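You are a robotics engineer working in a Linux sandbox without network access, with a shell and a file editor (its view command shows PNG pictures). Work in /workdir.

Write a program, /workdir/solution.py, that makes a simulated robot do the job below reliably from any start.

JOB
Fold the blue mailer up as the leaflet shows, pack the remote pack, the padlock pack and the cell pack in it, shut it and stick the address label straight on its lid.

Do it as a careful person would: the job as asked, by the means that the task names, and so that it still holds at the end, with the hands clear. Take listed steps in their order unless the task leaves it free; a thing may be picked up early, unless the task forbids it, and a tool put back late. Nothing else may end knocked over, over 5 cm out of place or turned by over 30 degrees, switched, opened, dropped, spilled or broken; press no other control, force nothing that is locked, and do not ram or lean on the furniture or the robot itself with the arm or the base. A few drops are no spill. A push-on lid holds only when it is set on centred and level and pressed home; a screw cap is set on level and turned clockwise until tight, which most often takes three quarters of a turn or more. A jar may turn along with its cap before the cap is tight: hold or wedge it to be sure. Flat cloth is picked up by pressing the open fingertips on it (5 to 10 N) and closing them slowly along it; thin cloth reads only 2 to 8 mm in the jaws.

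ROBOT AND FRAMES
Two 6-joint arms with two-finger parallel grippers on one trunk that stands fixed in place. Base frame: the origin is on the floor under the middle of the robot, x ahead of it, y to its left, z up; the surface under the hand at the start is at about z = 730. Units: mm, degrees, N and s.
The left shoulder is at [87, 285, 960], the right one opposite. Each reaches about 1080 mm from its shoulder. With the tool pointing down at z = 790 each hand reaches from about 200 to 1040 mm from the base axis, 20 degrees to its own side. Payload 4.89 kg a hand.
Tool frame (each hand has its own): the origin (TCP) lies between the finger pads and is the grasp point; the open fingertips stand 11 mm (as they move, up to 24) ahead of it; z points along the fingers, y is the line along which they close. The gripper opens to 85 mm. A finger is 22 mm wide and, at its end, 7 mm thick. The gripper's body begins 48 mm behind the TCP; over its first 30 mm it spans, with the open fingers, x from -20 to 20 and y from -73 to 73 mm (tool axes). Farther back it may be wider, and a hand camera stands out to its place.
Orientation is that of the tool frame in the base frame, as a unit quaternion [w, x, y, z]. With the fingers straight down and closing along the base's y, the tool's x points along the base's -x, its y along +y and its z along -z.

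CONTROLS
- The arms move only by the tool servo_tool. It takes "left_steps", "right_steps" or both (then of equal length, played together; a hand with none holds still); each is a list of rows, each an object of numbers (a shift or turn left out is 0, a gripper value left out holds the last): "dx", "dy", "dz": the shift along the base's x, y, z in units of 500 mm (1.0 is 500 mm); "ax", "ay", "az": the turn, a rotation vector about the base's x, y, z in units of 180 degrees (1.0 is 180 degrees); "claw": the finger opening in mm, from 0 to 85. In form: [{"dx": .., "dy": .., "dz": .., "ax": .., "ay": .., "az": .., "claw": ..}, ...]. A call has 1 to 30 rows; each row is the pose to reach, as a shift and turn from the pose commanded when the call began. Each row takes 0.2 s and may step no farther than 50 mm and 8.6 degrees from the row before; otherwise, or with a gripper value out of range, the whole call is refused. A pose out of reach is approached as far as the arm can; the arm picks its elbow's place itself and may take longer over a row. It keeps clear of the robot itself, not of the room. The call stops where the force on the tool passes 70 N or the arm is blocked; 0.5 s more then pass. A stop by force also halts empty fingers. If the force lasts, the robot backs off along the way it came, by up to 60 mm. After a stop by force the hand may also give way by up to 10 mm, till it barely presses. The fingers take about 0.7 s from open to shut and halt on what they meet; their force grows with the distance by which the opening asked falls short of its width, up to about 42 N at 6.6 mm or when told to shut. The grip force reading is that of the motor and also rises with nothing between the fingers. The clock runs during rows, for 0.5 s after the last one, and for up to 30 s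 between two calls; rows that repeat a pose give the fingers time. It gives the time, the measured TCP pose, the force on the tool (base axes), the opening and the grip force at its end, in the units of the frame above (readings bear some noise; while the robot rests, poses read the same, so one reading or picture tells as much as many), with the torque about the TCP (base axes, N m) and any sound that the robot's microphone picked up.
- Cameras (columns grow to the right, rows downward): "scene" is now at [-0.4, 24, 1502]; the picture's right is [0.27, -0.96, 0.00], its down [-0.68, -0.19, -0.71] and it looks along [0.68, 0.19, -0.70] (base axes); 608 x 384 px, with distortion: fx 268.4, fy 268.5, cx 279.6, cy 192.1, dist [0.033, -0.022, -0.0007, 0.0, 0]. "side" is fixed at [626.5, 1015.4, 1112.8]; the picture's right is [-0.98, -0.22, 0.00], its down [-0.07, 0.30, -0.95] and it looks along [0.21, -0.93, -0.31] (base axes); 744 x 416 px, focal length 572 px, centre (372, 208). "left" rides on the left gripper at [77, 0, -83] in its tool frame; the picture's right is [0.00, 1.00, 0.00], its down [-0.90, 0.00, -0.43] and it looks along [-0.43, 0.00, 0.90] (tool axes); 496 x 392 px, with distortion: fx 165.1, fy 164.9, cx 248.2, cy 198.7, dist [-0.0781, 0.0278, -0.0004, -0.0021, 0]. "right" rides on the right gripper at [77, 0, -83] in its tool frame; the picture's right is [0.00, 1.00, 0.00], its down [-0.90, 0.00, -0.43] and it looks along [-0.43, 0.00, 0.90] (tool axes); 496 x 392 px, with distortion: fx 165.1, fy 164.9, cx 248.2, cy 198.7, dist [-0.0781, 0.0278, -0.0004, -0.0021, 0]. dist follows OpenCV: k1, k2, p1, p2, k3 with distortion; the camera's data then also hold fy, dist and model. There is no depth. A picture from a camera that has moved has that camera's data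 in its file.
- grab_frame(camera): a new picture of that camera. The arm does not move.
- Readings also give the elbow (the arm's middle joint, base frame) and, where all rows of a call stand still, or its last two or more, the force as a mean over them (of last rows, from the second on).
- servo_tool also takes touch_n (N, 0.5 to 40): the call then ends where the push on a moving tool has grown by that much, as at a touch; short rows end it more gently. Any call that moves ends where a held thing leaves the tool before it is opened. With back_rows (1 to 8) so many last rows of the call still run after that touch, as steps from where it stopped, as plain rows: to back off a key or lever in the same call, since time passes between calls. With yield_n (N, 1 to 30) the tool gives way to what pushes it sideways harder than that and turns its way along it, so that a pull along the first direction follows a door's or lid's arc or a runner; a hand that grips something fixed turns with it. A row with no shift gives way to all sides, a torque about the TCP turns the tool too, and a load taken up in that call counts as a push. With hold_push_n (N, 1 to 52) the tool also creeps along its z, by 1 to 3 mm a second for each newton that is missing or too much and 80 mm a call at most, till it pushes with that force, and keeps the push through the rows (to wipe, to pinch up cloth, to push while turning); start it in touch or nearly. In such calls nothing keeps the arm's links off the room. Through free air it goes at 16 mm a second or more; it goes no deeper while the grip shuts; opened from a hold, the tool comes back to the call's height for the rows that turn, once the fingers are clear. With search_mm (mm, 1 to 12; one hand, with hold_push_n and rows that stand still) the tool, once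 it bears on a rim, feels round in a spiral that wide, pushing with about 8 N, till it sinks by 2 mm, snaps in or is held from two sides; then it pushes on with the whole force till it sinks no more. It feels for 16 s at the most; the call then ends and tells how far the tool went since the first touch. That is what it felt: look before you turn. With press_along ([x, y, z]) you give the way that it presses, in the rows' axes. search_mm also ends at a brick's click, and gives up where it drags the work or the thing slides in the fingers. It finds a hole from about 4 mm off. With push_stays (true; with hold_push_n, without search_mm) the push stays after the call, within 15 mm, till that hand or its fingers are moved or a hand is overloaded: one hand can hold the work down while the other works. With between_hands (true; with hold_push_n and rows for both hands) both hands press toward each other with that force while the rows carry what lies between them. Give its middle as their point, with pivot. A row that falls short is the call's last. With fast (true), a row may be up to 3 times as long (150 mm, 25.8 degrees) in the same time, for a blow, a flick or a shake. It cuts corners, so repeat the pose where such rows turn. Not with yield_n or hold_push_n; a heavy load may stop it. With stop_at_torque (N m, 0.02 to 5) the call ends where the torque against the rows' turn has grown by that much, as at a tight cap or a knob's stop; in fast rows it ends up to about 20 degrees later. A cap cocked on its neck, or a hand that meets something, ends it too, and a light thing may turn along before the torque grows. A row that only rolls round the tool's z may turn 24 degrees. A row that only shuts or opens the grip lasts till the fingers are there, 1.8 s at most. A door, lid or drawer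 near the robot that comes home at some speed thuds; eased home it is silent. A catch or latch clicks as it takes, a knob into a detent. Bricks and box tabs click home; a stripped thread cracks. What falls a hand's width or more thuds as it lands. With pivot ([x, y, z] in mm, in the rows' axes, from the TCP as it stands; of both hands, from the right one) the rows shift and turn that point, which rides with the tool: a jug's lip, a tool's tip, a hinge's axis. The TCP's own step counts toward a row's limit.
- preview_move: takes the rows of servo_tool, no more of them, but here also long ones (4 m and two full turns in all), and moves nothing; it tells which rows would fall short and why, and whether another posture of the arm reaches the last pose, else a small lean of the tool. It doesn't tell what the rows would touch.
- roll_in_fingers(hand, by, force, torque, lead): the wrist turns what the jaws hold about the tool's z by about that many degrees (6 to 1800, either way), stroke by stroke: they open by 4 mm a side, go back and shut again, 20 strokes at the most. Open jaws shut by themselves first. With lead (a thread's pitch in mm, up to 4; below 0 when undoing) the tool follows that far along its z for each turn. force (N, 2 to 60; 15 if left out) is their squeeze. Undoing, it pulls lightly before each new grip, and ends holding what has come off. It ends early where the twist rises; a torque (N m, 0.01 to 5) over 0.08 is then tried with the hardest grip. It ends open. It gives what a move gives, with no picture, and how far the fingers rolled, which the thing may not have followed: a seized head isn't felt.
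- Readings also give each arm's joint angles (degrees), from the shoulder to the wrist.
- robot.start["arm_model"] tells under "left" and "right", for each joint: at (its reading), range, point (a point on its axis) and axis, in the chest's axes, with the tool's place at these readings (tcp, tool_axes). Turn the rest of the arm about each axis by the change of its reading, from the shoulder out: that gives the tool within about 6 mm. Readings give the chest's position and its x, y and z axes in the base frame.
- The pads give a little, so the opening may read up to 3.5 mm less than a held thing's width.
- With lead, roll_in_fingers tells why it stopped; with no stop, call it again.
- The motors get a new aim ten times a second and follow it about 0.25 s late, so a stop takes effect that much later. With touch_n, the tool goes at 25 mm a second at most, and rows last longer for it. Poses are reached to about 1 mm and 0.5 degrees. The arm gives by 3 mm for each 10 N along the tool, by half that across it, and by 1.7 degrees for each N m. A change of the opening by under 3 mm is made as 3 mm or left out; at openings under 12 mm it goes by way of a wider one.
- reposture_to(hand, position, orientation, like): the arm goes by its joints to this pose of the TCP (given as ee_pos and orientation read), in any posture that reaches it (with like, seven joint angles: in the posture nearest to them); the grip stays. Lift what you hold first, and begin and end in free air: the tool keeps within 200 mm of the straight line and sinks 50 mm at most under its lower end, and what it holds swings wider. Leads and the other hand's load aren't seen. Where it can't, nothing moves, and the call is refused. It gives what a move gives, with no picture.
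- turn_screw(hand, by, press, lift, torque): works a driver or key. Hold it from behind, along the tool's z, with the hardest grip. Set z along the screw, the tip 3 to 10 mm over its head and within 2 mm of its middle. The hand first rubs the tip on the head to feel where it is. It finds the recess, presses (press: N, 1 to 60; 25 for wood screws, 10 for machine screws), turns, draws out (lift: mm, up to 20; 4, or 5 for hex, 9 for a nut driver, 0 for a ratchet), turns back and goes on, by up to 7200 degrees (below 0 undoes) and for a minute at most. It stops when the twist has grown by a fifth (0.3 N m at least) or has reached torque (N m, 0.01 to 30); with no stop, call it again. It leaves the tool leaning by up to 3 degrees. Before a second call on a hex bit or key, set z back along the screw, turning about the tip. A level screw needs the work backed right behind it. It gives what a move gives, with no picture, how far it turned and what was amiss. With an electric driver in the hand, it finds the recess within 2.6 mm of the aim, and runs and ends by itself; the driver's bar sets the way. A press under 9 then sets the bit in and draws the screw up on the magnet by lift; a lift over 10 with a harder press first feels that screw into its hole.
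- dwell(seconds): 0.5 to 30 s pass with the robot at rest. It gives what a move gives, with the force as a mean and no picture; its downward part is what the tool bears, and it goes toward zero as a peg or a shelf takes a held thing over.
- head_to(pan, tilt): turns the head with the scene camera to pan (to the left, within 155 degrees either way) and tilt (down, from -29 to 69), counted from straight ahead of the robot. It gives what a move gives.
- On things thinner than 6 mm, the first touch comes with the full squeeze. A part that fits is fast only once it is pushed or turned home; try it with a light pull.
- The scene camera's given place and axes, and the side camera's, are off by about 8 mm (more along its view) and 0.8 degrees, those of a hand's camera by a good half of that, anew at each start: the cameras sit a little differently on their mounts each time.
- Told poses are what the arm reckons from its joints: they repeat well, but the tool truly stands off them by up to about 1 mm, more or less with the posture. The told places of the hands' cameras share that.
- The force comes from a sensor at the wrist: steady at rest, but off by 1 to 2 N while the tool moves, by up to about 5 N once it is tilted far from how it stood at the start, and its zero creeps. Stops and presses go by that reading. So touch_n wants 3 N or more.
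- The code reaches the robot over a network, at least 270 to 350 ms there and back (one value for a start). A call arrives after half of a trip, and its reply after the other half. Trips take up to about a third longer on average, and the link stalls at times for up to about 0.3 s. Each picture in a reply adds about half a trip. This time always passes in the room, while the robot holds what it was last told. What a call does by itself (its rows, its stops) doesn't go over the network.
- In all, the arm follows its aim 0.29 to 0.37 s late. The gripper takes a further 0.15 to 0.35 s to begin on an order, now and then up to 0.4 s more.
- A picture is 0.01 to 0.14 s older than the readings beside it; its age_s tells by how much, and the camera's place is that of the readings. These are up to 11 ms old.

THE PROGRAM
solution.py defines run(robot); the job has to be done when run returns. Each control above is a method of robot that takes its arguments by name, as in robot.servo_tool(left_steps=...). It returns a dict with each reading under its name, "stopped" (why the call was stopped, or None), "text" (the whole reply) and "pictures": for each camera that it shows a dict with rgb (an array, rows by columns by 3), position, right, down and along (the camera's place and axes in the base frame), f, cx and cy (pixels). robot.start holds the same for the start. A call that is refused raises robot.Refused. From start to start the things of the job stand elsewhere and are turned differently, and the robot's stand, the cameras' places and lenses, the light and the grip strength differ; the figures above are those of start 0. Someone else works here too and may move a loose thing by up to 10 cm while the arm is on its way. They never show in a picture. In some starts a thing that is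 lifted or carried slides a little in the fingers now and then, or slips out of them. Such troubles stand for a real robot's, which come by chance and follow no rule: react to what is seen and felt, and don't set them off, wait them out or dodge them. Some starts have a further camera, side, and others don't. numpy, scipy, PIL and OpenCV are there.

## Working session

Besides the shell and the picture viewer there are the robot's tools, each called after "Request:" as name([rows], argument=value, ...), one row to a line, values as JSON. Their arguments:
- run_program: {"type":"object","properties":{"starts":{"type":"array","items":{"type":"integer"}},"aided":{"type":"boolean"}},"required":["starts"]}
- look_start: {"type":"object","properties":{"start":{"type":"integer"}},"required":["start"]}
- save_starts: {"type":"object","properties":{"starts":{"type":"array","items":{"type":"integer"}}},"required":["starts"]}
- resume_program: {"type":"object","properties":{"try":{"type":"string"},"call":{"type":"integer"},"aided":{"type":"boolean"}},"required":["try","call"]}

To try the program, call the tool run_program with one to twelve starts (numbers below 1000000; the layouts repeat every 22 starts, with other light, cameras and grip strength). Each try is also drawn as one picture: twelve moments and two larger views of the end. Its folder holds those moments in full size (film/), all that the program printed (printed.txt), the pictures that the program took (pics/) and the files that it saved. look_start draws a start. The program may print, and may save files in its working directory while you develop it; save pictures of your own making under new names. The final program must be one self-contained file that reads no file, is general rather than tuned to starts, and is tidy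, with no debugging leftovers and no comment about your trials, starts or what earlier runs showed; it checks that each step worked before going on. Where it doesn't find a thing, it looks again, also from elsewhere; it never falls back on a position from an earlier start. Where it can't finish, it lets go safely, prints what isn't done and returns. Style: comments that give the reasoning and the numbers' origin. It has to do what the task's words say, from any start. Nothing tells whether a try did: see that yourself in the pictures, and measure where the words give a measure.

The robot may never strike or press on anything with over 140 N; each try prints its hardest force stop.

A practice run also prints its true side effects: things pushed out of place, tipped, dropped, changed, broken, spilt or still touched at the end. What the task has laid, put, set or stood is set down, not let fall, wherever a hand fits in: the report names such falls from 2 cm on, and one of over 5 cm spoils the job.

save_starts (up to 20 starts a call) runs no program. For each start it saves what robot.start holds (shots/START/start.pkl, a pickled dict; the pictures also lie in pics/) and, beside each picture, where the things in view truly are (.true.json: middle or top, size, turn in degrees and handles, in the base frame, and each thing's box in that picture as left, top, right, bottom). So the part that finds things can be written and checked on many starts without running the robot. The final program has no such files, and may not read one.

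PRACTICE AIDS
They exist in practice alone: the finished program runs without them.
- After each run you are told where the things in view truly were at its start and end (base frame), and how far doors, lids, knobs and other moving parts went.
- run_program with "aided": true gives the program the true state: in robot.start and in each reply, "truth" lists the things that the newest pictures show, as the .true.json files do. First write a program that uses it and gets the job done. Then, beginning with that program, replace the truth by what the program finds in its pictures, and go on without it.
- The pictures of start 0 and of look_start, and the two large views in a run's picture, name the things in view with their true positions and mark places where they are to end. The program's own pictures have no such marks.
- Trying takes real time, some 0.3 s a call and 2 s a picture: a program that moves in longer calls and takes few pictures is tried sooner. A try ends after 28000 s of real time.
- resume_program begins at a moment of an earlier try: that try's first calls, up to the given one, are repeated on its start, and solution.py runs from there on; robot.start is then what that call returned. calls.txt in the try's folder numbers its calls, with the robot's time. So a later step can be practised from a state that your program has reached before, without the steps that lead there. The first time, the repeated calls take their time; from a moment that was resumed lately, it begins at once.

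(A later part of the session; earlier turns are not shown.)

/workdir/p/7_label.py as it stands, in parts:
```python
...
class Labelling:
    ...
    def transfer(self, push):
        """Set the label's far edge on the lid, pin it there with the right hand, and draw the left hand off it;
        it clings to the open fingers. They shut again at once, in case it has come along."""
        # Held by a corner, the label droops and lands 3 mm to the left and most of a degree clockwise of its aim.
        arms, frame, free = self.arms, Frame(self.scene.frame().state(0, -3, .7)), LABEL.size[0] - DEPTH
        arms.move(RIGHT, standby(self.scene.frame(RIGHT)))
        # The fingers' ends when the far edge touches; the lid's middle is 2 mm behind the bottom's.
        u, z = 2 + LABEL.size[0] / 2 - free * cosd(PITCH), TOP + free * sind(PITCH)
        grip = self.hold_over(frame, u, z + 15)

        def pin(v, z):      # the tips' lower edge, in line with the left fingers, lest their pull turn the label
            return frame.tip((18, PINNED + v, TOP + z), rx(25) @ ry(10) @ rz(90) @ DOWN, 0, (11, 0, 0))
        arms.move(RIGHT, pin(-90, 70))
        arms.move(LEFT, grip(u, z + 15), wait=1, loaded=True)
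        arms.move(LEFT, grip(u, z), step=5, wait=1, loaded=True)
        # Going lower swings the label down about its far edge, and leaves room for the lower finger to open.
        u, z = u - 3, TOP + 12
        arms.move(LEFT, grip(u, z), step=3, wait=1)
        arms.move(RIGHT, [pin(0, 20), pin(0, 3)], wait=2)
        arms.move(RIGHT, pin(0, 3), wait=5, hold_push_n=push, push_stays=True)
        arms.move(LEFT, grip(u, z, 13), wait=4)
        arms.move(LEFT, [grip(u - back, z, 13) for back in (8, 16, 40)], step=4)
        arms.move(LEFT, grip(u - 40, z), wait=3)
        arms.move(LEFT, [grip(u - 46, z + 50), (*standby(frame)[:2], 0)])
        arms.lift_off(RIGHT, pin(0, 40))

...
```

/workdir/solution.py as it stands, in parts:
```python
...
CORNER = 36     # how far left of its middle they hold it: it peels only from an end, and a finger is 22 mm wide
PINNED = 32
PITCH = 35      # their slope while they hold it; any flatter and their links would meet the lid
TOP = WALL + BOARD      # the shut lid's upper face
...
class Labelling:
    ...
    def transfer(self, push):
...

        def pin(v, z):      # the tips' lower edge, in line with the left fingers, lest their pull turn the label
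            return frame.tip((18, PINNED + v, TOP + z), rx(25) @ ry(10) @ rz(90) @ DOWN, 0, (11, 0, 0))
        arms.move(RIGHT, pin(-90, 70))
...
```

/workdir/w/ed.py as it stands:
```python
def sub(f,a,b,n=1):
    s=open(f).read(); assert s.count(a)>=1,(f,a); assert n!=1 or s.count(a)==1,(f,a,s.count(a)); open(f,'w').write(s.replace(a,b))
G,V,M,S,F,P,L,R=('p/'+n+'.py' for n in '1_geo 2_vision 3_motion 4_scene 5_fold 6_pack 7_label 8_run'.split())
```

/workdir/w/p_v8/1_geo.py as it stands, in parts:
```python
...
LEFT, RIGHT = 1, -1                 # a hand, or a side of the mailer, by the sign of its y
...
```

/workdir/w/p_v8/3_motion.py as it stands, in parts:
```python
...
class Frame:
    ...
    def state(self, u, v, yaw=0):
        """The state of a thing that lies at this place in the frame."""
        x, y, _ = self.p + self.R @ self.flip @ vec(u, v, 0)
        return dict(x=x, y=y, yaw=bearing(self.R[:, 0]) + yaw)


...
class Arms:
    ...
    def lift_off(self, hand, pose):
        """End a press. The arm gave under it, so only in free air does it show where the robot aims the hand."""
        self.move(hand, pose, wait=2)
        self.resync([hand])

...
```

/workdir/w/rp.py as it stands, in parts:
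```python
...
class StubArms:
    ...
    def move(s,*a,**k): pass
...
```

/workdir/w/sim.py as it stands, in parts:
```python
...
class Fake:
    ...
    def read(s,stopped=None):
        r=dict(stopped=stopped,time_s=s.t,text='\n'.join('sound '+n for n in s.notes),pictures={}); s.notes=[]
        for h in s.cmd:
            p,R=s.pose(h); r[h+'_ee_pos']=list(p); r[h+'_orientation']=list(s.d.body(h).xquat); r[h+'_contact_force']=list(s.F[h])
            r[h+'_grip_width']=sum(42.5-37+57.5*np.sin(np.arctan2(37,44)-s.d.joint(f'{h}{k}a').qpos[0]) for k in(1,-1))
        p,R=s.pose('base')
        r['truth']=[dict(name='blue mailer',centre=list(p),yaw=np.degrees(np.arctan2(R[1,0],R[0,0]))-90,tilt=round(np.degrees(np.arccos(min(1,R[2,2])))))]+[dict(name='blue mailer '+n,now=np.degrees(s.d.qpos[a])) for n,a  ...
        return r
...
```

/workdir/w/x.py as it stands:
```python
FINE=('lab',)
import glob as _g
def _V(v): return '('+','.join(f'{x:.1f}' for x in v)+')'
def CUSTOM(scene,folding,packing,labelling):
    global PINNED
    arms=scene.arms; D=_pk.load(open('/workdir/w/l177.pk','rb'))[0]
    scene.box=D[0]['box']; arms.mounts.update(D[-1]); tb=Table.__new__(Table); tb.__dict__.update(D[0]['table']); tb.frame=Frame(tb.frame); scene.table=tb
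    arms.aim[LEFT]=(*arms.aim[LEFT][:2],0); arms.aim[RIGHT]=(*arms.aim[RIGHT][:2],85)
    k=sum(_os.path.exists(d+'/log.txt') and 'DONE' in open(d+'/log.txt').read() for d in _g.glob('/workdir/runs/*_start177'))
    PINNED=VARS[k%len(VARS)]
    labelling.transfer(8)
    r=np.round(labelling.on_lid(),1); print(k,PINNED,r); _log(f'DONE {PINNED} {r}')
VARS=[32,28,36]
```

Request:
resume_program(try="084_start177", call=409, aided=true)

```text
start 177: the program ran to its end; ended at 841 s after 17 calls; force stops 0; side effects: none; picture: runs/087_start177/film.png
truly, at the start (base frame, mm): blue mailer middle [754.0, 283.0, 731.0], turned -104.0 degrees; remote pack middle [760.0, -53.0, 739.0], turned 91.0 degrees; blue mailer inside top [758.0, 282.0, 733.0], turned -104.0 degrees; padlock pack middle [923.0, 15.0, 738.0], turned -31.0 degrees; cell pack middle [1010.0, 44.0, 738.0], turned 101.0 degrees; address label middle [970.0, 467.0, 806.0], turned -76.0 degrees; blue mailer left front ear middle [701.0, 412.0, 731.0], turned to -0.0 degrees (shut 90.0, open 0.0); blue mailer front wall middle [674.0, 302.0, 731.0], turned to 0.0 degrees (shut 90.0, open 0.0); blue mailer right inner wall middle [709.0, 95.0, 731.0], turned to -0.0 degrees (shut 90.0, open 0.0); green lead middle [777.0, -120.0, 734.0]; blue mailer right front ear middle [648.0, 193.0, 731.0], turned to -0.0 degrees (shut 90.0, open 0.0); blue mailer right wall top middle [717.0, 128.0, 731.0], turned to -0.0 degrees (shut 90.0, open 0.0); blue mailer left outer wall middle [783.0, 405.0, 731.0], turned to -0.0 degrees (shut 90.0, open 0.0); blue mailer left wall top middle [791.0, 439.0, 731.0], turned to -0.0 degrees (shut 90.0, open 0.0); blue mailer right outer wall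 middle [725.0, 162.0, 731.0], turned to -0.0 degrees (shut 90.0, open 0.0); black lead middle [777.0, -225.0, 734.0]
truly, at the end (base frame, mm): address label middle [723.0, 221.0, 794.0], turned -87.0 degrees; blue mailer lid middle [720.0, 221.0, 792.0], turned to 91.5 degrees (shut 90.0, open 0.0); blue mailer right wall top middle [719.0, 131.0, 794.0], turned to 91.2 degrees (shut 90.0, open 0.0); blue mailer tuck flap middle [671.0, 221.0, 762.0], turned to 88.1 degrees (shut 90.0, open 0.0); blue mailer front wall middle [668.0, 221.0, 763.0], turned to 89.2 degrees (shut 90.0, open 0.0); blue mailer left wall top middle [720.0, 311.0, 794.0], turned to 93.4 degrees (shut 90.0, open 0.0); blue mailer back wall middle [770.0, 221.0, 763.0], turned to 91.2 degrees (shut 90.0, open 0.0); blue mailer right lid wing middle [721.0, 139.0, 769.0], turned to 89.0 degrees (shut 90.0, open 0.0); blue mailer right inner wall middle [719.0, 135.0, 764.0], turned to 88.1 degrees (shut 90.0, open 0.0); blue mailer left lid wing middle [721.0, 303.0, 769.0], turned to 90.8 degrees (shut 90.0, open 0.0); blue mailer right outer wall middle [719.0, 128.0, 763.0], turned to 89.6 degrees (shut 90.0, open 0.0); blue mailer left inner wall middle [720.0, 307.0, 763.0], turned to 85.9 degrees (shut 90.0, open 0.0); blue mailer left outer wall middle [720.0, 315.0, 763.0], turned to 89.6 degrees (shut 90.0, open 0.0); green lead middle [777.0, -120.0, 734.0]; green plug middle [878.0, -94.0, 737.0], turned -90.0 degrees; label feeder middle [1029.0, 482.0, 767.0], turned -76.0 degrees
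truly, parts that move: blue mailer left front ear turns from 90 (shut) to 0 (open) degrees: -0 at the start, -0 to -0 on the way, -0 at the end; blue mailer front wall turns from 90 (shut) to 0 (open) degrees: 0 at the start, 0 to 89.3 on the way, 89.2 at the end; blue mailer right inner wall turns from 90 (shut) to 0 (open) degrees: -0 at the start, -0 to 88.1 on the way, 88.1 at the end; blue mailer right front ear turns from 90 (shut) to 0 (open) degrees: -0 at the start, -0 to -0 on the way, -0 at the end; blue mailer right wall top turns from 90 (shut) to 0 (open) degrees: -0 at the start, -0 to 91.2 on the way, 91.2 at the end; blue mailer left outer wall turns from 90 (shut) to 0 (open) degrees: -0 at the start, -0 to 89.6 on the way, 89.6 at the end; blue mailer left wall top turns from 90 (shut) to 0 (open) degrees: -0 at the start, -0 to 93.4 on the way, 93.4 at the end; blue mailer right outer wall turns from 90 (shut) to 0 (open) degrees: -0 at the start, -0 to 89.6 on the way, 89.6 at the end
0 32 [1.4 0.1 3.1]
The mailer is folded, packed, shut and labelled.
```

Request:
resume_program(try="084_start177", call=409, aided=true)

```text
start 177: the program ran to its end; ended at 842 s after 17 calls; force stops 0; side effects: none; picture: runs/088_start177/film.png
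truly, at the start (base frame, mm): blue mailer middle [754.0, 283.0, 731.0], turned -104.0 degrees; remote pack middle [760.0, -53.0, 739.0], turned 91.0 degrees; blue mailer inside top [758.0, 282.0, 733.0], turned -104.0 degrees; padlock pack middle [923.0, 15.0, 738.0], turned -31.0 degrees; cell pack middle [1010.0, 44.0, 738.0], turned 101.0 degrees; address label middle [970.0, 467.0, 806.0], turned -76.0 degrees; blue mailer left front ear middle [701.0, 412.0, 731.0], turned to -0.0 degrees (shut 90.0, open 0.0); blue mailer front wall middle [674.0, 302.0, 731.0], turned to 0.0 degrees (shut 90.0, open 0.0); blue mailer right inner wall middle [709.0, 95.0, 731.0], turned to -0.0 degrees (shut 90.0, open 0.0); green lead middle [777.0, -120.0, 734.0]; blue mailer right front ear middle [648.0, 193.0, 731.0], turned to -0.0 degrees (shut 90.0, open 0.0); blue mailer right wall top middle [717.0, 128.0, 731.0], turned to -0.0 degrees (shut 90.0, open 0.0); blue mailer left outer wall middle [783.0, 405.0, 731.0], turned to -0.0 degrees (shut 90.0, open 0.0); blue mailer left wall top middle [791.0, 439.0, 731.0], turned to -0.0 degrees (shut 90.0, open 0.0); blue mailer right outer wall middle [725.0, 162.0, 731.0], turned to -0.0 degrees (shut 90.0, open 0.0); black lead middle [777.0, -225.0, 734.0]
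truly, at the end (base frame, mm): address label middle [723.0, 221.0, 794.0], turned -88.0 degrees; blue mailer lid middle [720.0, 221.0, 792.0], turned to 91.5 degrees (shut 90.0, open 0.0); blue mailer right wall top middle [719.0, 131.0, 794.0], turned to 91.2 degrees (shut 90.0, open 0.0); blue mailer tuck flap middle [671.0, 221.0, 762.0], turned to 88.1 degrees (shut 90.0, open 0.0); blue mailer front wall middle [668.0, 221.0, 763.0], turned to 89.3 degrees (shut 90.0, open 0.0); blue mailer left wall top middle [720.0, 311.0, 794.0], turned to 93.4 degrees (shut 90.0, open 0.0); blue mailer back wall middle [770.0, 221.0, 763.0], turned to 91.1 degrees (shut 90.0, open 0.0); blue mailer right lid wing middle [721.0, 138.0, 769.0], turned to 89.0 degrees (shut 90.0, open 0.0); blue mailer right inner wall middle [719.0, 134.0, 764.0], turned to 88.1 degrees (shut 90.0, open 0.0); blue mailer left lid wing middle [721.0, 303.0, 769.0], turned to 90.8 degrees (shut 90.0, open 0.0); blue mailer right outer wall middle [719.0, 127.0, 763.0], turned to 89.6 degrees (shut 90.0, open 0.0); blue mailer left inner wall middle [720.0, 307.0, 763.0], turned to 85.9 degrees (shut 90.0, open 0.0); blue mailer left outer wall middle [720.0, 314.0, 763.0], turned to 89.6 degrees (shut 90.0, open 0.0); green lead middle [777.0, -120.0, 734.0]; green plug middle [878.0, -94.0, 737.0], turned -90.0 degrees; label feeder middle [1029.0, 482.0, 767.0], turned -76.0 degrees
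truly, parts that move: blue mailer left front ear turns from 90 (shut) to 0 (open) degrees: -0 at the start, -0 to -0 on the way, -0 at the end; blue mailer front wall turns from 90 (shut) to 0 (open) degrees: 0 at the start, 0 to 89.3 on the way, 89.3 at the end; blue mailer right inner wall turns from 90 (shut) to 0 (open) degrees: -0 at the start, -0 to 88.1 on the way, 88.1 at the end; blue mailer right front ear turns from 90 (shut) to 0 (open) degrees: -0 at the start, -0 to -0 on the way, -0 at the end; blue mailer right wall top turns from 90 (shut) to 0 (open) degrees: -0 at the start, -0 to 91.2 on the way, 91.2 at the end; blue mailer left outer wall turns from 90 (shut) to 0 (open) degrees: -0 at the start, -0 to 89.6 on the way, 89.6 at the end; blue mailer left wall top turns from 90 (shut) to 0 (open) degrees: -0 at the start, -0 to 93.4 on the way, 93.4 at the end; blue mailer right outer wall turns from 90 (shut) to 0 (open) degrees: -0 at the start, -0 to 89.6 on the way, 89.6 at the end
1 28 [1.  0.3 1.8]
The mailer is folded, packed, shut and labelled.
```

Request:
resume_program(try="084_start177", call=409, aided=true)

```text
start 177: the program ran to its end; ended at 837 s after 15 calls; force stops 0; side effects: none; picture: runs/089_start177/film.png
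truly, at the start (base frame, mm): blue mailer middle [754.0, 283.0, 731.0], turned -104.0 degrees; remote pack middle [760.0, -53.0, 739.0], turned 91.0 degrees; blue mailer inside top [758.0, 282.0, 733.0], turned -104.0 degrees; padlock pack middle [923.0, 15.0, 738.0], turned -31.0 degrees; cell pack middle [1010.0, 44.0, 738.0], turned 101.0 degrees; address label middle [970.0, 467.0, 806.0], turned -76.0 degrees; blue mailer left front ear middle [701.0, 412.0, 731.0], turned to -0.0 degrees (shut 90.0, open 0.0); blue mailer front wall middle [674.0, 302.0, 731.0], turned to 0.0 degrees (shut 90.0, open 0.0); blue mailer right inner wall middle [709.0, 95.0, 731.0], turned to -0.0 degrees (shut 90.0, open 0.0); green lead middle [777.0, -120.0, 734.0]; blue mailer right front ear middle [648.0, 193.0, 731.0], turned to -0.0 degrees (shut 90.0, open 0.0); blue mailer right wall top middle [717.0, 128.0, 731.0], turned to -0.0 degrees (shut 90.0, open 0.0); blue mailer left outer wall middle [783.0, 405.0, 731.0], turned to -0.0 degrees (shut 90.0, open 0.0); blue mailer left wall top middle [791.0, 439.0, 731.0], turned to -0.0 degrees (shut 90.0, open 0.0); blue mailer right outer wall middle [725.0, 162.0, 731.0], turned to -0.0 degrees (shut 90.0, open 0.0); black lead middle [777.0, -225.0, 734.0]
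truly, at the end (base frame, mm): address label middle [723.0, 222.0, 794.0], turned -88.0 degrees; blue mailer lid middle [720.0, 221.0, 792.0], turned to 91.5 degrees (shut 90.0, open 0.0); blue mailer left wall top middle [720.0, 311.0, 794.0], turned to 93.4 degrees (shut 90.0, open 0.0); blue mailer back wall middle [770.0, 221.0, 763.0], turned to 91.2 degrees (shut 90.0, open 0.0); blue mailer left inner wall middle [720.0, 308.0, 763.0], turned to 85.9 degrees (shut 90.0, open 0.0); blue mailer left outer wall middle [720.0, 315.0, 763.0], turned to 89.6 degrees (shut 90.0, open 0.0); blue mailer tuck flap middle [670.0, 221.0, 762.0], turned to 88.1 degrees (shut 90.0, open 0.0); blue mailer front wall middle [667.0, 221.0, 763.0], turned to 89.3 degrees (shut 90.0, open 0.0); blue mailer right wall top middle [719.0, 131.0, 794.0], turned to 91.2 degrees (shut 90.0, open 0.0); blue mailer right outer wall middle [719.0, 128.0, 763.0], turned to 89.6 degrees (shut 90.0, open 0.0); label feeder middle [1029.0, 482.0, 767.0], turned -76.0 degrees; green plug middle [878.0, -94.0, 737.0], turned -90.0 degrees; green lead middle [777.0, -120.0, 734.0]; green plug middle [878.0, -146.0, 737.0], turned -90.0 degrees
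truly, parts that move: blue mailer left front ear turns from 90 (shut) to 0 (open) degrees: -0 at the start, -0 to -0 on the way, -0 at the end; blue mailer front wall turns from 90 (shut) to 0 (open) degrees: 0 at the start, 0 to 89.3 on the way, 89.3 at the end; blue mailer right inner wall turns from 90 (shut) to 0 (open) degrees: -0 at the start, -0 to 88.1 on the way, 88.1 at the end; blue mailer right front ear turns from 90 (shut) to 0 (open) degrees: -0 at the start, -0 to -0 on the way, -0 at the end; blue mailer right wall top turns from 90 (shut) to 0 (open) degrees: -0 at the start, -0 to 91.2 on the way, 91.2 at the end; blue mailer left outer wall turns from 90 (shut) to 0 (open) degrees: -0 at the start, -0 to 89.6 on the way, 89.6 at the end; blue mailer left wall top turns from 90 (shut) to 0 (open) degrees: -0 at the start, -0 to 93.4 on the way, 93.4 at the end; blue mailer right outer wall turns from 90 (shut) to 0 (open) degrees: -0 at the start, -0 to 89.6 on the way, 89.6 at the end
The mailer is folded, packed, shut and labelled.
```

```bash
cd /workdir; for d in $(ls -d runs/*_start177 | tail -3); do echo $d; sed -n '7,$p' $d/log.txt | grep -v "look#\|see#\|== end\|view_from" | cut -c1-150; done
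```

```text
runs/087_start177
#8 transfer17 L(-9.0,35.8,80.8)w1 FL(-5.9,0.9,4.8) lab(5.7,-2.1,75.0,1.3,26.0)
#9 transfer18 FL(-4.6,0.6,4.2) R(17.5,38.7,73.3)w0 lab(5.7,-2.1,74.0,1.3,25.0)
#10 transfer19 FL(-5.2,1.3,2.7) R(17.7,39.4,72.4)w0 FR(-0.2,-4.7,6.1) lab(5.7,-2.1,74.0,1.3,24.0)
#11 transfer20 L(-8.8,35.8,78.2)w13 FR(-1.8,-3.4,7.6) lab(4.7,-1.1,71.0,2.3,16.0)
#12 transfer21 L(-49.0,35.2,78.4)w13 FR(0.6,-3.4,6.6) lab(3.7,-1.1,64.0,3.3,3.0)
#13 transfer22 L(-49.2,35.1,78.7)w0 FR(0.5,-3.1,6.5)
#14 transfer23 L(-53.2,174.2,195.0)w0 FR(0.6,-3.8,6.8)
#15 transfer24 R(14.5,41.1,101.8)w0
DONE 32 [1.4 0.1 3.1]
runs/088_start177
#8 transfer17 L(-9.0,35.7,80.4)w1 FL(-5.2,1.1,4.3) lab(5.7,-2.1,75.0,1.3,25.0)
#9 transfer18 FL(-4.5,0.2,3.2) R(17.1,34.7,73.5)w0 lab(5.7,-2.1,74.0,1.3,25.0)
#10 transfer19 FL(-5.4,1.6,2.3) R(17.6,35.8,72.6)w0 FR(0.7,-2.6,6.5) lab(5.7,-2.1,74.0,1.3,24.0)
#11 transfer20 L(-8.7,36.1,77.9)w13 FL(-3.9,0.7,-2.3) FR(0.4,-2.9,7.6) lab(3.7,-1.1,71.0,1.3,15.0)
#12 transfer21 L(-48.8,35.1,78.1)w13 FR(-1.9,-4.6,7.6) lab(3.7,-1.1,65.0,1.3,3.0)
#13 transfer22 L(-49.1,35.1,78.6)w0 FR(-2.0,-4.8,7.5)
#14 transfer23 L(-52.6,174.0,195.4)w0 FR(-0.2,-3.7,6.8)
#15 transfer24 R(15.6,37.4,102.9)w0 lab(3.7,-1.1,64.0,2.3,3.0)
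DONE 28 [1.  0.3 1.8]
runs/089_start177
#8 transfer17 L(-8.8,35.6,80.4)w1 FL(-5.4,0.6,4.6) lab(5.7,-2.1,75.0,1.3,25.0)
#9 transfer18 FL(-4.4,0.3,3.5) R(16.5,41.8,73.8)w0 lab(5.7,-2.1,74.0,1.3,25.0)
#10 transfer19 FL(-4.9,1.1,2.0) R(16.4,42.2,73.2)w0 FR(0.1,-4.2,6.9) lab(5.7,-2.1,74.0,1.3,23.0)
#11 transfer20 L(-8.7,36.0,78.1)w13 FL(-3.8,1.5,-1.9) FR(-1.6,-3.2,7.6) lab(4.7,-1.1,71.0,1.3,15.0)
#12 transfer21 L(-48.8,34.9,77.9)w13 FR(0.9,-4.4,5.3) lab(3.7,-1.1,64.0,2.3,3.0)
#13 transfer22 L(-49.1,34.8,78.0)w0 FR(0.5,-4.5,5.7)
#14 transfer23 L(-53.5,174.3,194.8)w0 FR(0.7,-5.5,7.5) lab(3.7,-0.1,64.0,2.3,3.0)
#15 transfer24 R(13.8,44.9,89.1)w0 |right hand out of reach, approached as far as the arm can: row 1 (row 1: joint 3 at its end (1 is at the shoulder)
EXC Trouble('a pose was out of reach') @ move:669 < lift_off:694 < transfer:1905 < CUSTOM:2095
```

```bash
cd /workdir; python3 - <<'E'
exec(open('w/ed.py').read())
sub(L,"""[pin(0, 20), pin(0, 3)], wait=2)
        arms.move(RIGHT, pin(0, 3), wait=5, hold_push_n=push, push_stays=True)
""","""[pin(-6, 20), pin(0, 3)], wait=2)
        arms.move(RIGHT, pin(0, 3), wait=5, hold_push_n=push, press_along=[0, 0, -1], push_stays=True)
""")
sub(L,"arms.lift_off(RIGHT, pin(0, 40))","arms.lift_off(RIGHT, pin(-15, 40))")
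sub(L,"""        # Held by a corner, the label droops and lands 3 mm to the left and most of a degree clockwise of its aim.
""","""        # Held by a corner, the label droops and lands 3 mm to the left of its aim.
""")
sub(L,"state(0, -3, .7)","state(0, -3)")
E
sed -i 's/^VARS=.*/VARS=[0,0,28,25,31]/' w/x.py; w/build dev "$(cat w/x.py)"; grep -n "press_along" p/*.py | cut -c1-160
```

```text
p/7_label.py:115:        arms.move(RIGHT, pin(0, 3), wait=5, hold_push_n=push, press_along=[0, 0, -1], push_stays=True)
```

Request:
resume_program(try="084_start177", call=409, aided=true)

```text
start 177: the program ran to its end; ended at 842 s after 17 calls; force stops 0; side effects: none; picture: runs/090_start177/film.png
truly, at the start (base frame, mm): blue mailer middle [754.0, 283.0, 731.0], turned -104.0 degrees; remote pack middle [760.0, -53.0, 739.0], turned 91.0 degrees; blue mailer inside top [758.0, 282.0, 733.0], turned -104.0 degrees; padlock pack middle [923.0, 15.0, 738.0], turned -31.0 degrees; cell pack middle [1010.0, 44.0, 738.0], turned 101.0 degrees; address label middle [970.0, 467.0, 806.0], turned -76.0 degrees; blue mailer left front ear middle [701.0, 412.0, 731.0], turned to -0.0 degrees (shut 90.0, open 0.0); blue mailer front wall middle [674.0, 302.0, 731.0], turned to 0.0 degrees (shut 90.0, open 0.0); blue mailer right inner wall middle [709.0, 95.0, 731.0], turned to -0.0 degrees (shut 90.0, open 0.0); green lead middle [777.0, -120.0, 734.0]; blue mailer right front ear middle [648.0, 193.0, 731.0], turned to -0.0 degrees (shut 90.0, open 0.0); blue mailer right wall top middle [717.0, 128.0, 731.0], turned to -0.0 degrees (shut 90.0, open 0.0); blue mailer left outer wall middle [783.0, 405.0, 731.0], turned to -0.0 degrees (shut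 90.0, open 0.0); blue mailer left wall top middle [791.0, 439.0, 731.0], turned to -0.0 degrees (shut 90.0, open 0.0); blue mailer right outer wall middle [725.0, 162.0, 731.0], turned to -0.0 degrees (shut 90.0, open 0.0); black lead middle [777.0, -225.0, 734.0]
truly, at the end (base frame, mm): address label middle [723.0, 219.0, 794.0], turned -89.0 degrees; blue mailer lid middle [720.0, 220.0, 792.0], turned to 91.5 degrees (shut 90.0, open 0.0); blue mailer right wall top middle [719.0, 130.0, 794.0], turned to 91.2 degrees (shut 90.0, open 0.0); blue mailer tuck flap middle [670.0, 220.0, 762.0], turned to 88.1 degrees (shut 90.0, open 0.0); blue mailer front wall middle [667.0, 220.0, 763.0], turned to 89.3 degrees (shut 90.0, open 0.0); blue mailer left wall top middle [720.0, 310.0, 794.0], turned to 93.4 degrees (shut 90.0, open 0.0); blue mailer back wall middle [770.0, 220.0, 763.0], turned to 91.1 degrees (shut 90.0, open 0.0); blue mailer right lid wing middle [721.0, 138.0, 769.0], turned to 89.0 degrees (shut 90.0, open 0.0); blue mailer right inner wall middle [719.0, 134.0, 764.0], turned to 88.1 degrees (shut 90.0, open 0.0); blue mailer left lid wing middle [721.0, 302.0, 769.0], turned to 90.8 degrees (shut 90.0, open 0.0); blue mailer right outer wall middle [719.0, 127.0, 763.0], turned to 89.6 degrees (shut 90.0, open 0.0); blue mailer left inner wall middle [720.0, 307.0, 763.0], turned to 85.9 degrees (shut 90.0, open 0.0); blue mailer left outer wall middle [720.0, 314.0, 763.0], turned to 89.6 degrees (shut 90.0, open 0.0); green lead middle [777.0, -120.0, 734.0]; green plug middle [878.0, -94.0, 737.0], turned -90.0 degrees; label feeder middle [1029.0, 482.0, 767.0], turned -76.0 degrees
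truly, parts that move: blue mailer left front ear turns from 90 (shut) to 0 (open) degrees: -0 at the start, -0 to -0 on the way, -0 at the end; blue mailer front wall turns from 90 (shut) to 0 (open) degrees: 0 at the start, 0 to 89.3 on the way, 89.3 at the end; blue mailer right inner wall turns from 90 (shut) to 0 (open) degrees: -0 at the start, -0 to 88.1 on the way, 88.1 at the end; blue mailer right front ear turns from 90 (shut) to 0 (open) degrees: -0 at the start, -0 to -0 on the way, -0 at the end; blue mailer right wall top turns from 90 (shut) to 0 (open) degrees: -0 at the start, -0 to 91.2 on the way, 91.2 at the end; blue mailer left outer wall turns from 90 (shut) to 0 (open) degrees: -0 at the start, -0 to 89.6 on the way, 89.6 at the end; blue mailer left wall top turns from 90 (shut) to 0 (open) degrees: -0 at the start, -0 to 93.4 on the way, 93.4 at the end; blue mailer right outer wall turns from 90 (shut) to 0 (open) degrees: -0 at the start, -0 to 89.6 on the way, 89.6 at the end
2 28 [ 1.5 -0.8  0.8]
The mailer is folded, packed, shut and labelled.
```

Request:
resume_program(try="084_start177", call=409, aided=true)

```text
start 177: the program ran to its end; ended at 841 s after 17 calls; force stops 0; side effects: none; picture: runs/091_start177/film.png
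truly, at the start (base frame, mm): blue mailer middle [754.0, 283.0, 731.0], turned -104.0 degrees; remote pack middle [760.0, -53.0, 739.0], turned 91.0 degrees; blue mailer inside top [758.0, 282.0, 733.0], turned -104.0 degrees; padlock pack middle [923.0, 15.0, 738.0], turned -31.0 degrees; cell pack middle [1010.0, 44.0, 738.0], turned 101.0 degrees; address label middle [970.0, 467.0, 806.0], turned -76.0 degrees; blue mailer left front ear middle [701.0, 412.0, 731.0], turned to -0.0 degrees (shut 90.0, open 0.0); blue mailer front wall middle [674.0, 302.0, 731.0], turned to 0.0 degrees (shut 90.0, open 0.0); blue mailer right inner wall middle [709.0, 95.0, 731.0], turned to -0.0 degrees (shut 90.0, open 0.0); green lead middle [777.0, -120.0, 734.0]; blue mailer right front ear middle [648.0, 193.0, 731.0], turned to -0.0 degrees (shut 90.0, open 0.0); blue mailer right wall top middle [717.0, 128.0, 731.0], turned to -0.0 degrees (shut 90.0, open 0.0); blue mailer left outer wall middle [783.0, 405.0, 731.0], turned to -0.0 degrees (shut 90.0, open 0.0); blue mailer left wall top middle [791.0, 439.0, 731.0], turned to -0.0 degrees (shut 90.0, open 0.0); blue mailer right outer wall middle [725.0, 162.0, 731.0], turned to -0.0 degrees (shut 90.0, open 0.0); black lead middle [777.0, -225.0, 734.0]
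truly, at the end (base frame, mm): address label middle [722.0, 220.0, 794.0], turned -88.0 degrees; blue mailer lid middle [720.0, 220.0, 792.0], turned to 91.5 degrees (shut 90.0, open 0.0); blue mailer right wall top middle [719.0, 130.0, 794.0], turned to 91.2 degrees (shut 90.0, open 0.0); blue mailer tuck flap middle [670.0, 220.0, 762.0], turned to 88.1 degrees (shut 90.0, open 0.0); blue mailer front wall middle [667.0, 220.0, 763.0], turned to 89.3 degrees (shut 90.0, open 0.0); blue mailer left wall top middle [720.0, 310.0, 794.0], turned to 93.4 degrees (shut 90.0, open 0.0); blue mailer back wall middle [770.0, 220.0, 763.0], turned to 91.1 degrees (shut 90.0, open 0.0); blue mailer right lid wing middle [721.0, 137.0, 769.0], turned to 89.0 degrees (shut 90.0, open 0.0); blue mailer right inner wall middle [719.0, 133.0, 764.0], turned to 88.1 degrees (shut 90.0, open 0.0); blue mailer left lid wing middle [721.0, 302.0, 769.0], turned to 90.8 degrees (shut 90.0, open 0.0); blue mailer right outer wall middle [719.0, 126.0, 763.0], turned to 89.6 degrees (shut 90.0, open 0.0); blue mailer left inner wall middle [720.0, 306.0, 763.0], turned to 85.9 degrees (shut 90.0, open 0.0); blue mailer left outer wall middle [720.0, 313.0, 763.0], turned to 89.6 degrees (shut 90.0, open 0.0); green lead middle [777.0, -120.0, 734.0]; green plug middle [878.0, -94.0, 737.0], turned -90.0 degrees; label feeder middle [1029.0, 482.0, 767.0], turned -76.0 degrees
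truly, parts that move: blue mailer left front ear turns from 90 (shut) to 0 (open) degrees: -0 at the start, -0 to -0 on the way, -0 at the end; blue mailer front wall turns from 90 (shut) to 0 (open) degrees: 0 at the start, 0 to 89.3 on the way, 89.3 at the end; blue mailer right inner wall turns from 90 (shut) to 0 (open) degrees: -0 at the start, -0 to 88.1 on the way, 88.1 at the end; blue mailer right front ear turns from 90 (shut) to 0 (open) degrees: -0 at the start, -0 to -0 on the way, -0 at the end; blue mailer right wall top turns from 90 (shut) to 0 (open) degrees: -0 at the start, -0 to 91.2 on the way, 91.2 at the end; blue mailer left outer wall turns from 90 (shut) to 0 (open) degrees: -0 at the start, -0 to 89.6 on the way, 89.6 at the end; blue mailer left wall top turns from 90 (shut) to 0 (open) degrees: -0 at the start, -0 to 93.4 on the way, 93.4 at the end; blue mailer right outer wall turns from 90 (shut) to 0 (open) degrees: -0 at the start, -0 to 89.6 on the way, 89.6 at the end
3 25 [ 1.  -0.3  2.2]
The mailer is folded, packed, shut and labelled.
```

Request:
resume_program(try="084_start177", call=409, aided=true)

```text
start 177: the program ran to its end; ended at 841 s after 17 calls; force stops 0; side effects: none; picture: runs/092_start177/film.png
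truly, at the start (base frame, mm): blue mailer middle [754.0, 283.0, 731.0], turned -104.0 degrees; remote pack middle [760.0, -53.0, 739.0], turned 91.0 degrees; blue mailer inside top [758.0, 282.0, 733.0], turned -104.0 degrees; padlock pack middle [923.0, 15.0, 738.0], turned -31.0 degrees; cell pack middle [1010.0, 44.0, 738.0], turned 101.0 degrees; address label middle [970.0, 467.0, 806.0], turned -76.0 degrees; blue mailer left front ear middle [701.0, 412.0, 731.0], turned to -0.0 degrees (shut 90.0, open 0.0); blue mailer front wall middle [674.0, 302.0, 731.0], turned to 0.0 degrees (shut 90.0, open 0.0); blue mailer right inner wall middle [709.0, 95.0, 731.0], turned to -0.0 degrees (shut 90.0, open 0.0); green lead middle [777.0, -120.0, 734.0]; blue mailer right front ear middle [648.0, 193.0, 731.0], turned to -0.0 degrees (shut 90.0, open 0.0); blue mailer right wall top middle [717.0, 128.0, 731.0], turned to -0.0 degrees (shut 90.0, open 0.0); blue mailer left outer wall middle [783.0, 405.0, 731.0], turned to -0.0 degrees (shut 90.0, open 0.0); blue mailer left wall top middle [791.0, 439.0, 731.0], turned to -0.0 degrees (shut 90.0, open 0.0); blue mailer right outer wall middle [725.0, 162.0, 731.0], turned to -0.0 degrees (shut 90.0, open 0.0); black lead middle [777.0, -225.0, 734.0]
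truly, at the end (base frame, mm): address label middle [722.0, 220.0, 794.0], turned -89.0 degrees; blue mailer lid middle [720.0, 220.0, 792.0], turned to 91.5 degrees (shut 90.0, open 0.0); blue mailer right wall top middle [719.0, 130.0, 794.0], turned to 91.2 degrees (shut 90.0, open 0.0); blue mailer tuck flap middle [670.0, 220.0, 762.0], turned to 88.1 degrees (shut 90.0, open 0.0); blue mailer front wall middle [667.0, 220.0, 763.0], turned to 89.3 degrees (shut 90.0, open 0.0); blue mailer left wall top middle [720.0, 310.0, 794.0], turned to 93.4 degrees (shut 90.0, open 0.0); blue mailer back wall middle [770.0, 220.0, 763.0], turned to 91.1 degrees (shut 90.0, open 0.0); blue mailer right lid wing middle [721.0, 138.0, 769.0], turned to 89.0 degrees (shut 90.0, open 0.0); blue mailer right inner wall middle [719.0, 134.0, 764.0], turned to 88.1 degrees (shut 90.0, open 0.0); blue mailer left lid wing middle [721.0, 302.0, 769.0], turned to 90.8 degrees (shut 90.0, open 0.0); blue mailer right outer wall middle [719.0, 127.0, 763.0], turned to 89.6 degrees (shut 90.0, open 0.0); blue mailer left inner wall middle [720.0, 306.0, 763.0], turned to 85.9 degrees (shut 90.0, open 0.0); blue mailer left outer wall middle [720.0, 314.0, 763.0], turned to 89.6 degrees (shut 90.0, open 0.0); green lead middle [777.0, -120.0, 734.0]; green plug middle [878.0, -94.0, 737.0], turned -90.0 degrees; label feeder middle [1029.0, 482.0, 767.0], turned -76.0 degrees
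truly, parts that move: blue mailer left front ear turns from 90 (shut) to 0 (open) degrees: -0 at the start, -0 to -0 on the way, -0 at the end; blue mailer front wall turns from 90 (shut) to 0 (open) degrees: 0 at the start, 0 to 89.3 on the way, 89.3 at the end; blue mailer right inner wall turns from 90 (shut) to 0 (open) degrees: -0 at the start, -0 to 88.1 on the way, 88.1 at the end; blue mailer right front ear turns from 90 (shut) to 0 (open) degrees: -0 at the start, -0 to -0 on the way, -0 at the end; blue mailer right wall top turns from 90 (shut) to 0 (open) degrees: -0 at the start, -0 to 91.2 on the way, 91.2 at the end; blue mailer left outer wall turns from 90 (shut) to 0 (open) degrees: -0 at the start, -0 to 89.6 on the way, 89.6 at the end; blue mailer left wall top turns from 90 (shut) to 0 (open) degrees: -0 at the start, -0 to 93.4 on the way, 93.4 at the end; blue mailer right outer wall turns from 90 (shut) to 0 (open) degrees: -0 at the start, -0 to 89.6 on the way, 89.6 at the end
4 31 [ 1.  -0.6  1.6]
The mailer is folded, packed, shut and labelled.
```

```bash
cd /workdir; for d in $(ls -d runs/*_start177 | tail -3); do echo $d; sed -n '7,$p' $d/log.txt | grep -v "look#\|see#\|== end\|view_from" | cut -c1-150; done
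```

```text
runs/090_start177
#8 transfer17 L(-8.6,35.3,80.9)w1 FL(-4.0,0.7,4.5) lab(5.7,-2.1,75.0,0.3,26.0)
#9 transfer18 FL(-4.3,0.8,3.9) R(18.0,34.4,73.2)w0 lab(5.7,-2.1,74.0,0.3,25.0)
#10 transfer19 FL(-4.3,1.4,2.2) R(18.0,34.3,72.8)w0 FR(-1.3,-1.8,7.5) lab(5.7,-2.1,74.0,0.3,24.0)
#11 transfer20 L(-8.0,35.1,78.1)w13 FR(-1.8,-1.9,7.8) lab(4.7,-2.1,71.0,0.3,15.0)
#12 transfer21 L(-48.7,35.6,79.0)w13 FR(-2.1,-2.1,8.1) lab(3.7,-2.1,65.0,1.3,5.0)
#13 transfer22 L(-49.0,35.6,79.2)w0 FR(-2.3,-1.9,8.0)
#14 transfer23 L(-50.3,174.7,195.4)w0 FR(-2.3,-2.2,8.2)
#15 transfer24 R(17.8,20.2,101.7)w0 lab(3.7,-3.1,64.0,1.3,3.0)
DONE 28 [ 1.5 -0.8  0.8]
runs/091_start177
#8 transfer17 L(-8.4,35.6,80.7)w1 FL(-5.3,0.7,4.4) lab(5.7,-2.1,75.0,0.3,26.0)
#9 transfer18 FL(-4.1,-0.0,3.3) R(17.7,31.7,73.5)w0 lab(5.7,-2.1,75.0,0.3,25.0)
#10 transfer19 FL(-4.0,1.1,2.2) R(18.2,31.5,72.5)w0 FR(-2.7,-1.5,8.0) lab(5.7,-2.1,74.0,0.3,24.0)
#11 transfer20 L(-8.9,35.6,78.1)w13 FR(-2.7,-1.6,7.9) lab(3.7,-2.1,71.0,1.3,15.0)
#12 transfer21 L(-48.5,35.5,78.7)w13 FR(-3.5,-3.2,8.7) lab(2.7,-2.1,64.0,2.3,3.0)
#13 transfer22 L(-48.9,35.4,79.1)w0 FR(-3.3,-2.9,8.6)
#14 transfer23 L(-51.0,174.9,195.3)w0 FR(-3.2,-2.6,8.3)
#15 transfer24 R(18.3,16.5,102.8)w0
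DONE 25 [ 1.  -0.3  2.2]
runs/092_start177
#8 transfer17 L(-8.4,35.7,80.5)w1 FL(-4.5,0.6,4.1) lab(5.7,-2.1,75.0,0.3,26.0)
#9 transfer18 FL(-4.1,-0.4,3.4) R(17.7,37.6,73.6)w0 lab(5.7,-2.1,75.0,0.3,25.0)
#10 transfer19 FL(-4.4,0.6,2.6) R(18.3,37.6,72.4)w0 FR(-1.9,-0.9,7.4) lab(5.7,-2.1,74.0,0.3,24.0)
#11 transfer20 L(-8.6,35.2,78.1)w13 FR(-1.7,-1.1,7.6) lab(3.7,-2.1,71.0,1.3,15.0)
#12 transfer21 L(-48.7,35.9,78.8)w13 FR(-3.0,-2.0,7.0) lab(2.7,-2.1,64.0,1.3,3.0)
#13 transfer22 L(-49.1,35.8,79.0)w0 FR(-2.8,-1.9,7.0)
#14 transfer23 L(-50.3,174.9,195.2)w0 FR(-2.8,-1.8,6.8)
#15 transfer24 R(17.7,22.3,101.9)w0
DONE 31 [ 1.  -0.6  1.6]
```

```bash
cd /workdir; python3 - <<'E'
exec(open('w/ed.py').read())
sub(L,"PINNED = 32\n","PINNED = 29     # where the other hand pins it: near the line of their pull, and off the middle part, which kinks\n")
sub(L,"""        # Held by a corner, the label droops and lands 3 mm to the left of its aim.
""","""        # Held by a corner, the label lands 2.5 mm left of its aim, and the parting fingers turn it by 1.2 degrees.
""")
sub(L,"state(0, -3)","state(0, -2.5, -1.2)")
sub(L,"""      # the tips' lower edge, in line with the left fingers, lest their pull turn the label
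""","""      # by the tips' lower edge, as the hand has to lean to reach this far
""")
sub(L,"""        arms.move(RIGHT, pin(0, 3), wait=5, hold_push_n""","""        # Straight down: along the leaning fingers, the push would also shove the label sideways.
        arms.move(RIGHT, pin(0, 3), wait=5, hold_push_n""")
E
w/build; awk 'length>120{print FILENAME": "FNR": "length}' solution.py; diff w/final_v8.py solution.py; cp solution.py w/final_v9.py; rm -rf w/p_v9; cp -r p w/p_v9
```

```text
359c359,363
<     return np.float32((tint + .2) / .62)
---
>     # The board's tint is about 0.39. A camera's warm cast lowers all tints alike, and the board shows by how much.
>     lit = cv2.GaussianBlur(tint, (0, 0), 1)[view.bright > 45]
>     cold = lit[lit > np.median(lit) + .4]
>     cast = np.clip(.37 - np.median(cold), 0, .3) if cold.size > 300 else 0
>     return np.float32((tint + cast + .2) / .62)
365,367c369,370
<     seen = seen[np.isfinite(seen[:, 0])]
<     wood = seen[(seen[:, 0] > 60) & (seen[:, 2] < .85 * seen[:, 0])]
<     if len(wood) < 20:
---
>     seen = seen[seen[:, 0] > 60]
>     if len(seen) < 20:
368a372,374
>     # Wood has about 0.64 times as much blue as red; under a cold cast it is still the warmest thing of any size.
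>     cold = seen[:, 2] / seen[:, 0]
>     wood = seen[cold < max(.85, 1.2 * np.percentile(cold, 5))]
1785a1792
> PINNED = 29     # where the other hand pins it: near the line of their pull, and off the middle part, which kinks
1877,1878c1884,1885
<         # Held by a corner, the label droops and lands 3 mm to the left and most of a degree clockwise of its aim.
<         arms, frame, free = self.arms, Frame(self.scene.frame().state(0, -3, .7)), LABEL.size[0] - DEPTH
---
>         # Held by a corner, the label lands 2.5 mm left of its aim, and the parting fingers turn it by 1.2 degrees.
>         arms, frame, free = self.arms, Frame(self.scene.frame().state(0, -2.5, -1.2)), LABEL.size[0] - DEPTH
1884,1885c1891,1892
<         def pin(v, z):      # in line with the left fingers, so that their pull doesn't turn the label
<             return frame.tip((18, CORNER + v, TOP + z), rx(25) @ ry(10) @ rz(90) @ DOWN, 0, (-11, 0, 0))
---
>         def pin(v, z):      # by the tips' lower edge, as the hand has to lean to reach this far
>             return frame.tip((18, PINNED + v, TOP + z), rx(25) @ ry(10) @ rz(90) @ DOWN, 0, (11, 0, 0))
1892,1893c1899,1901
<         arms.move(RIGHT, [pin(0, 25), pin(0, 6)], wait=2)
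<         arms.move(RIGHT, pin(0, 6), wait=5, hold_push_n=push, push_stays=True)
---
>         arms.move(RIGHT, [pin(-6, 20), pin(0, 3)], wait=2)
>         # Straight down: along the leaning fingers, the push would also shove the label sideways.
>         arms.move(RIGHT, pin(0, 3), wait=5, hold_push_n=push, press_along=[0, 0, -1], push_stays=True)
1898c1906
<         arms.lift_off(RIGHT, pin(0, 40))
---
>         arms.lift_off(RIGHT, pin(-15, 40))
```

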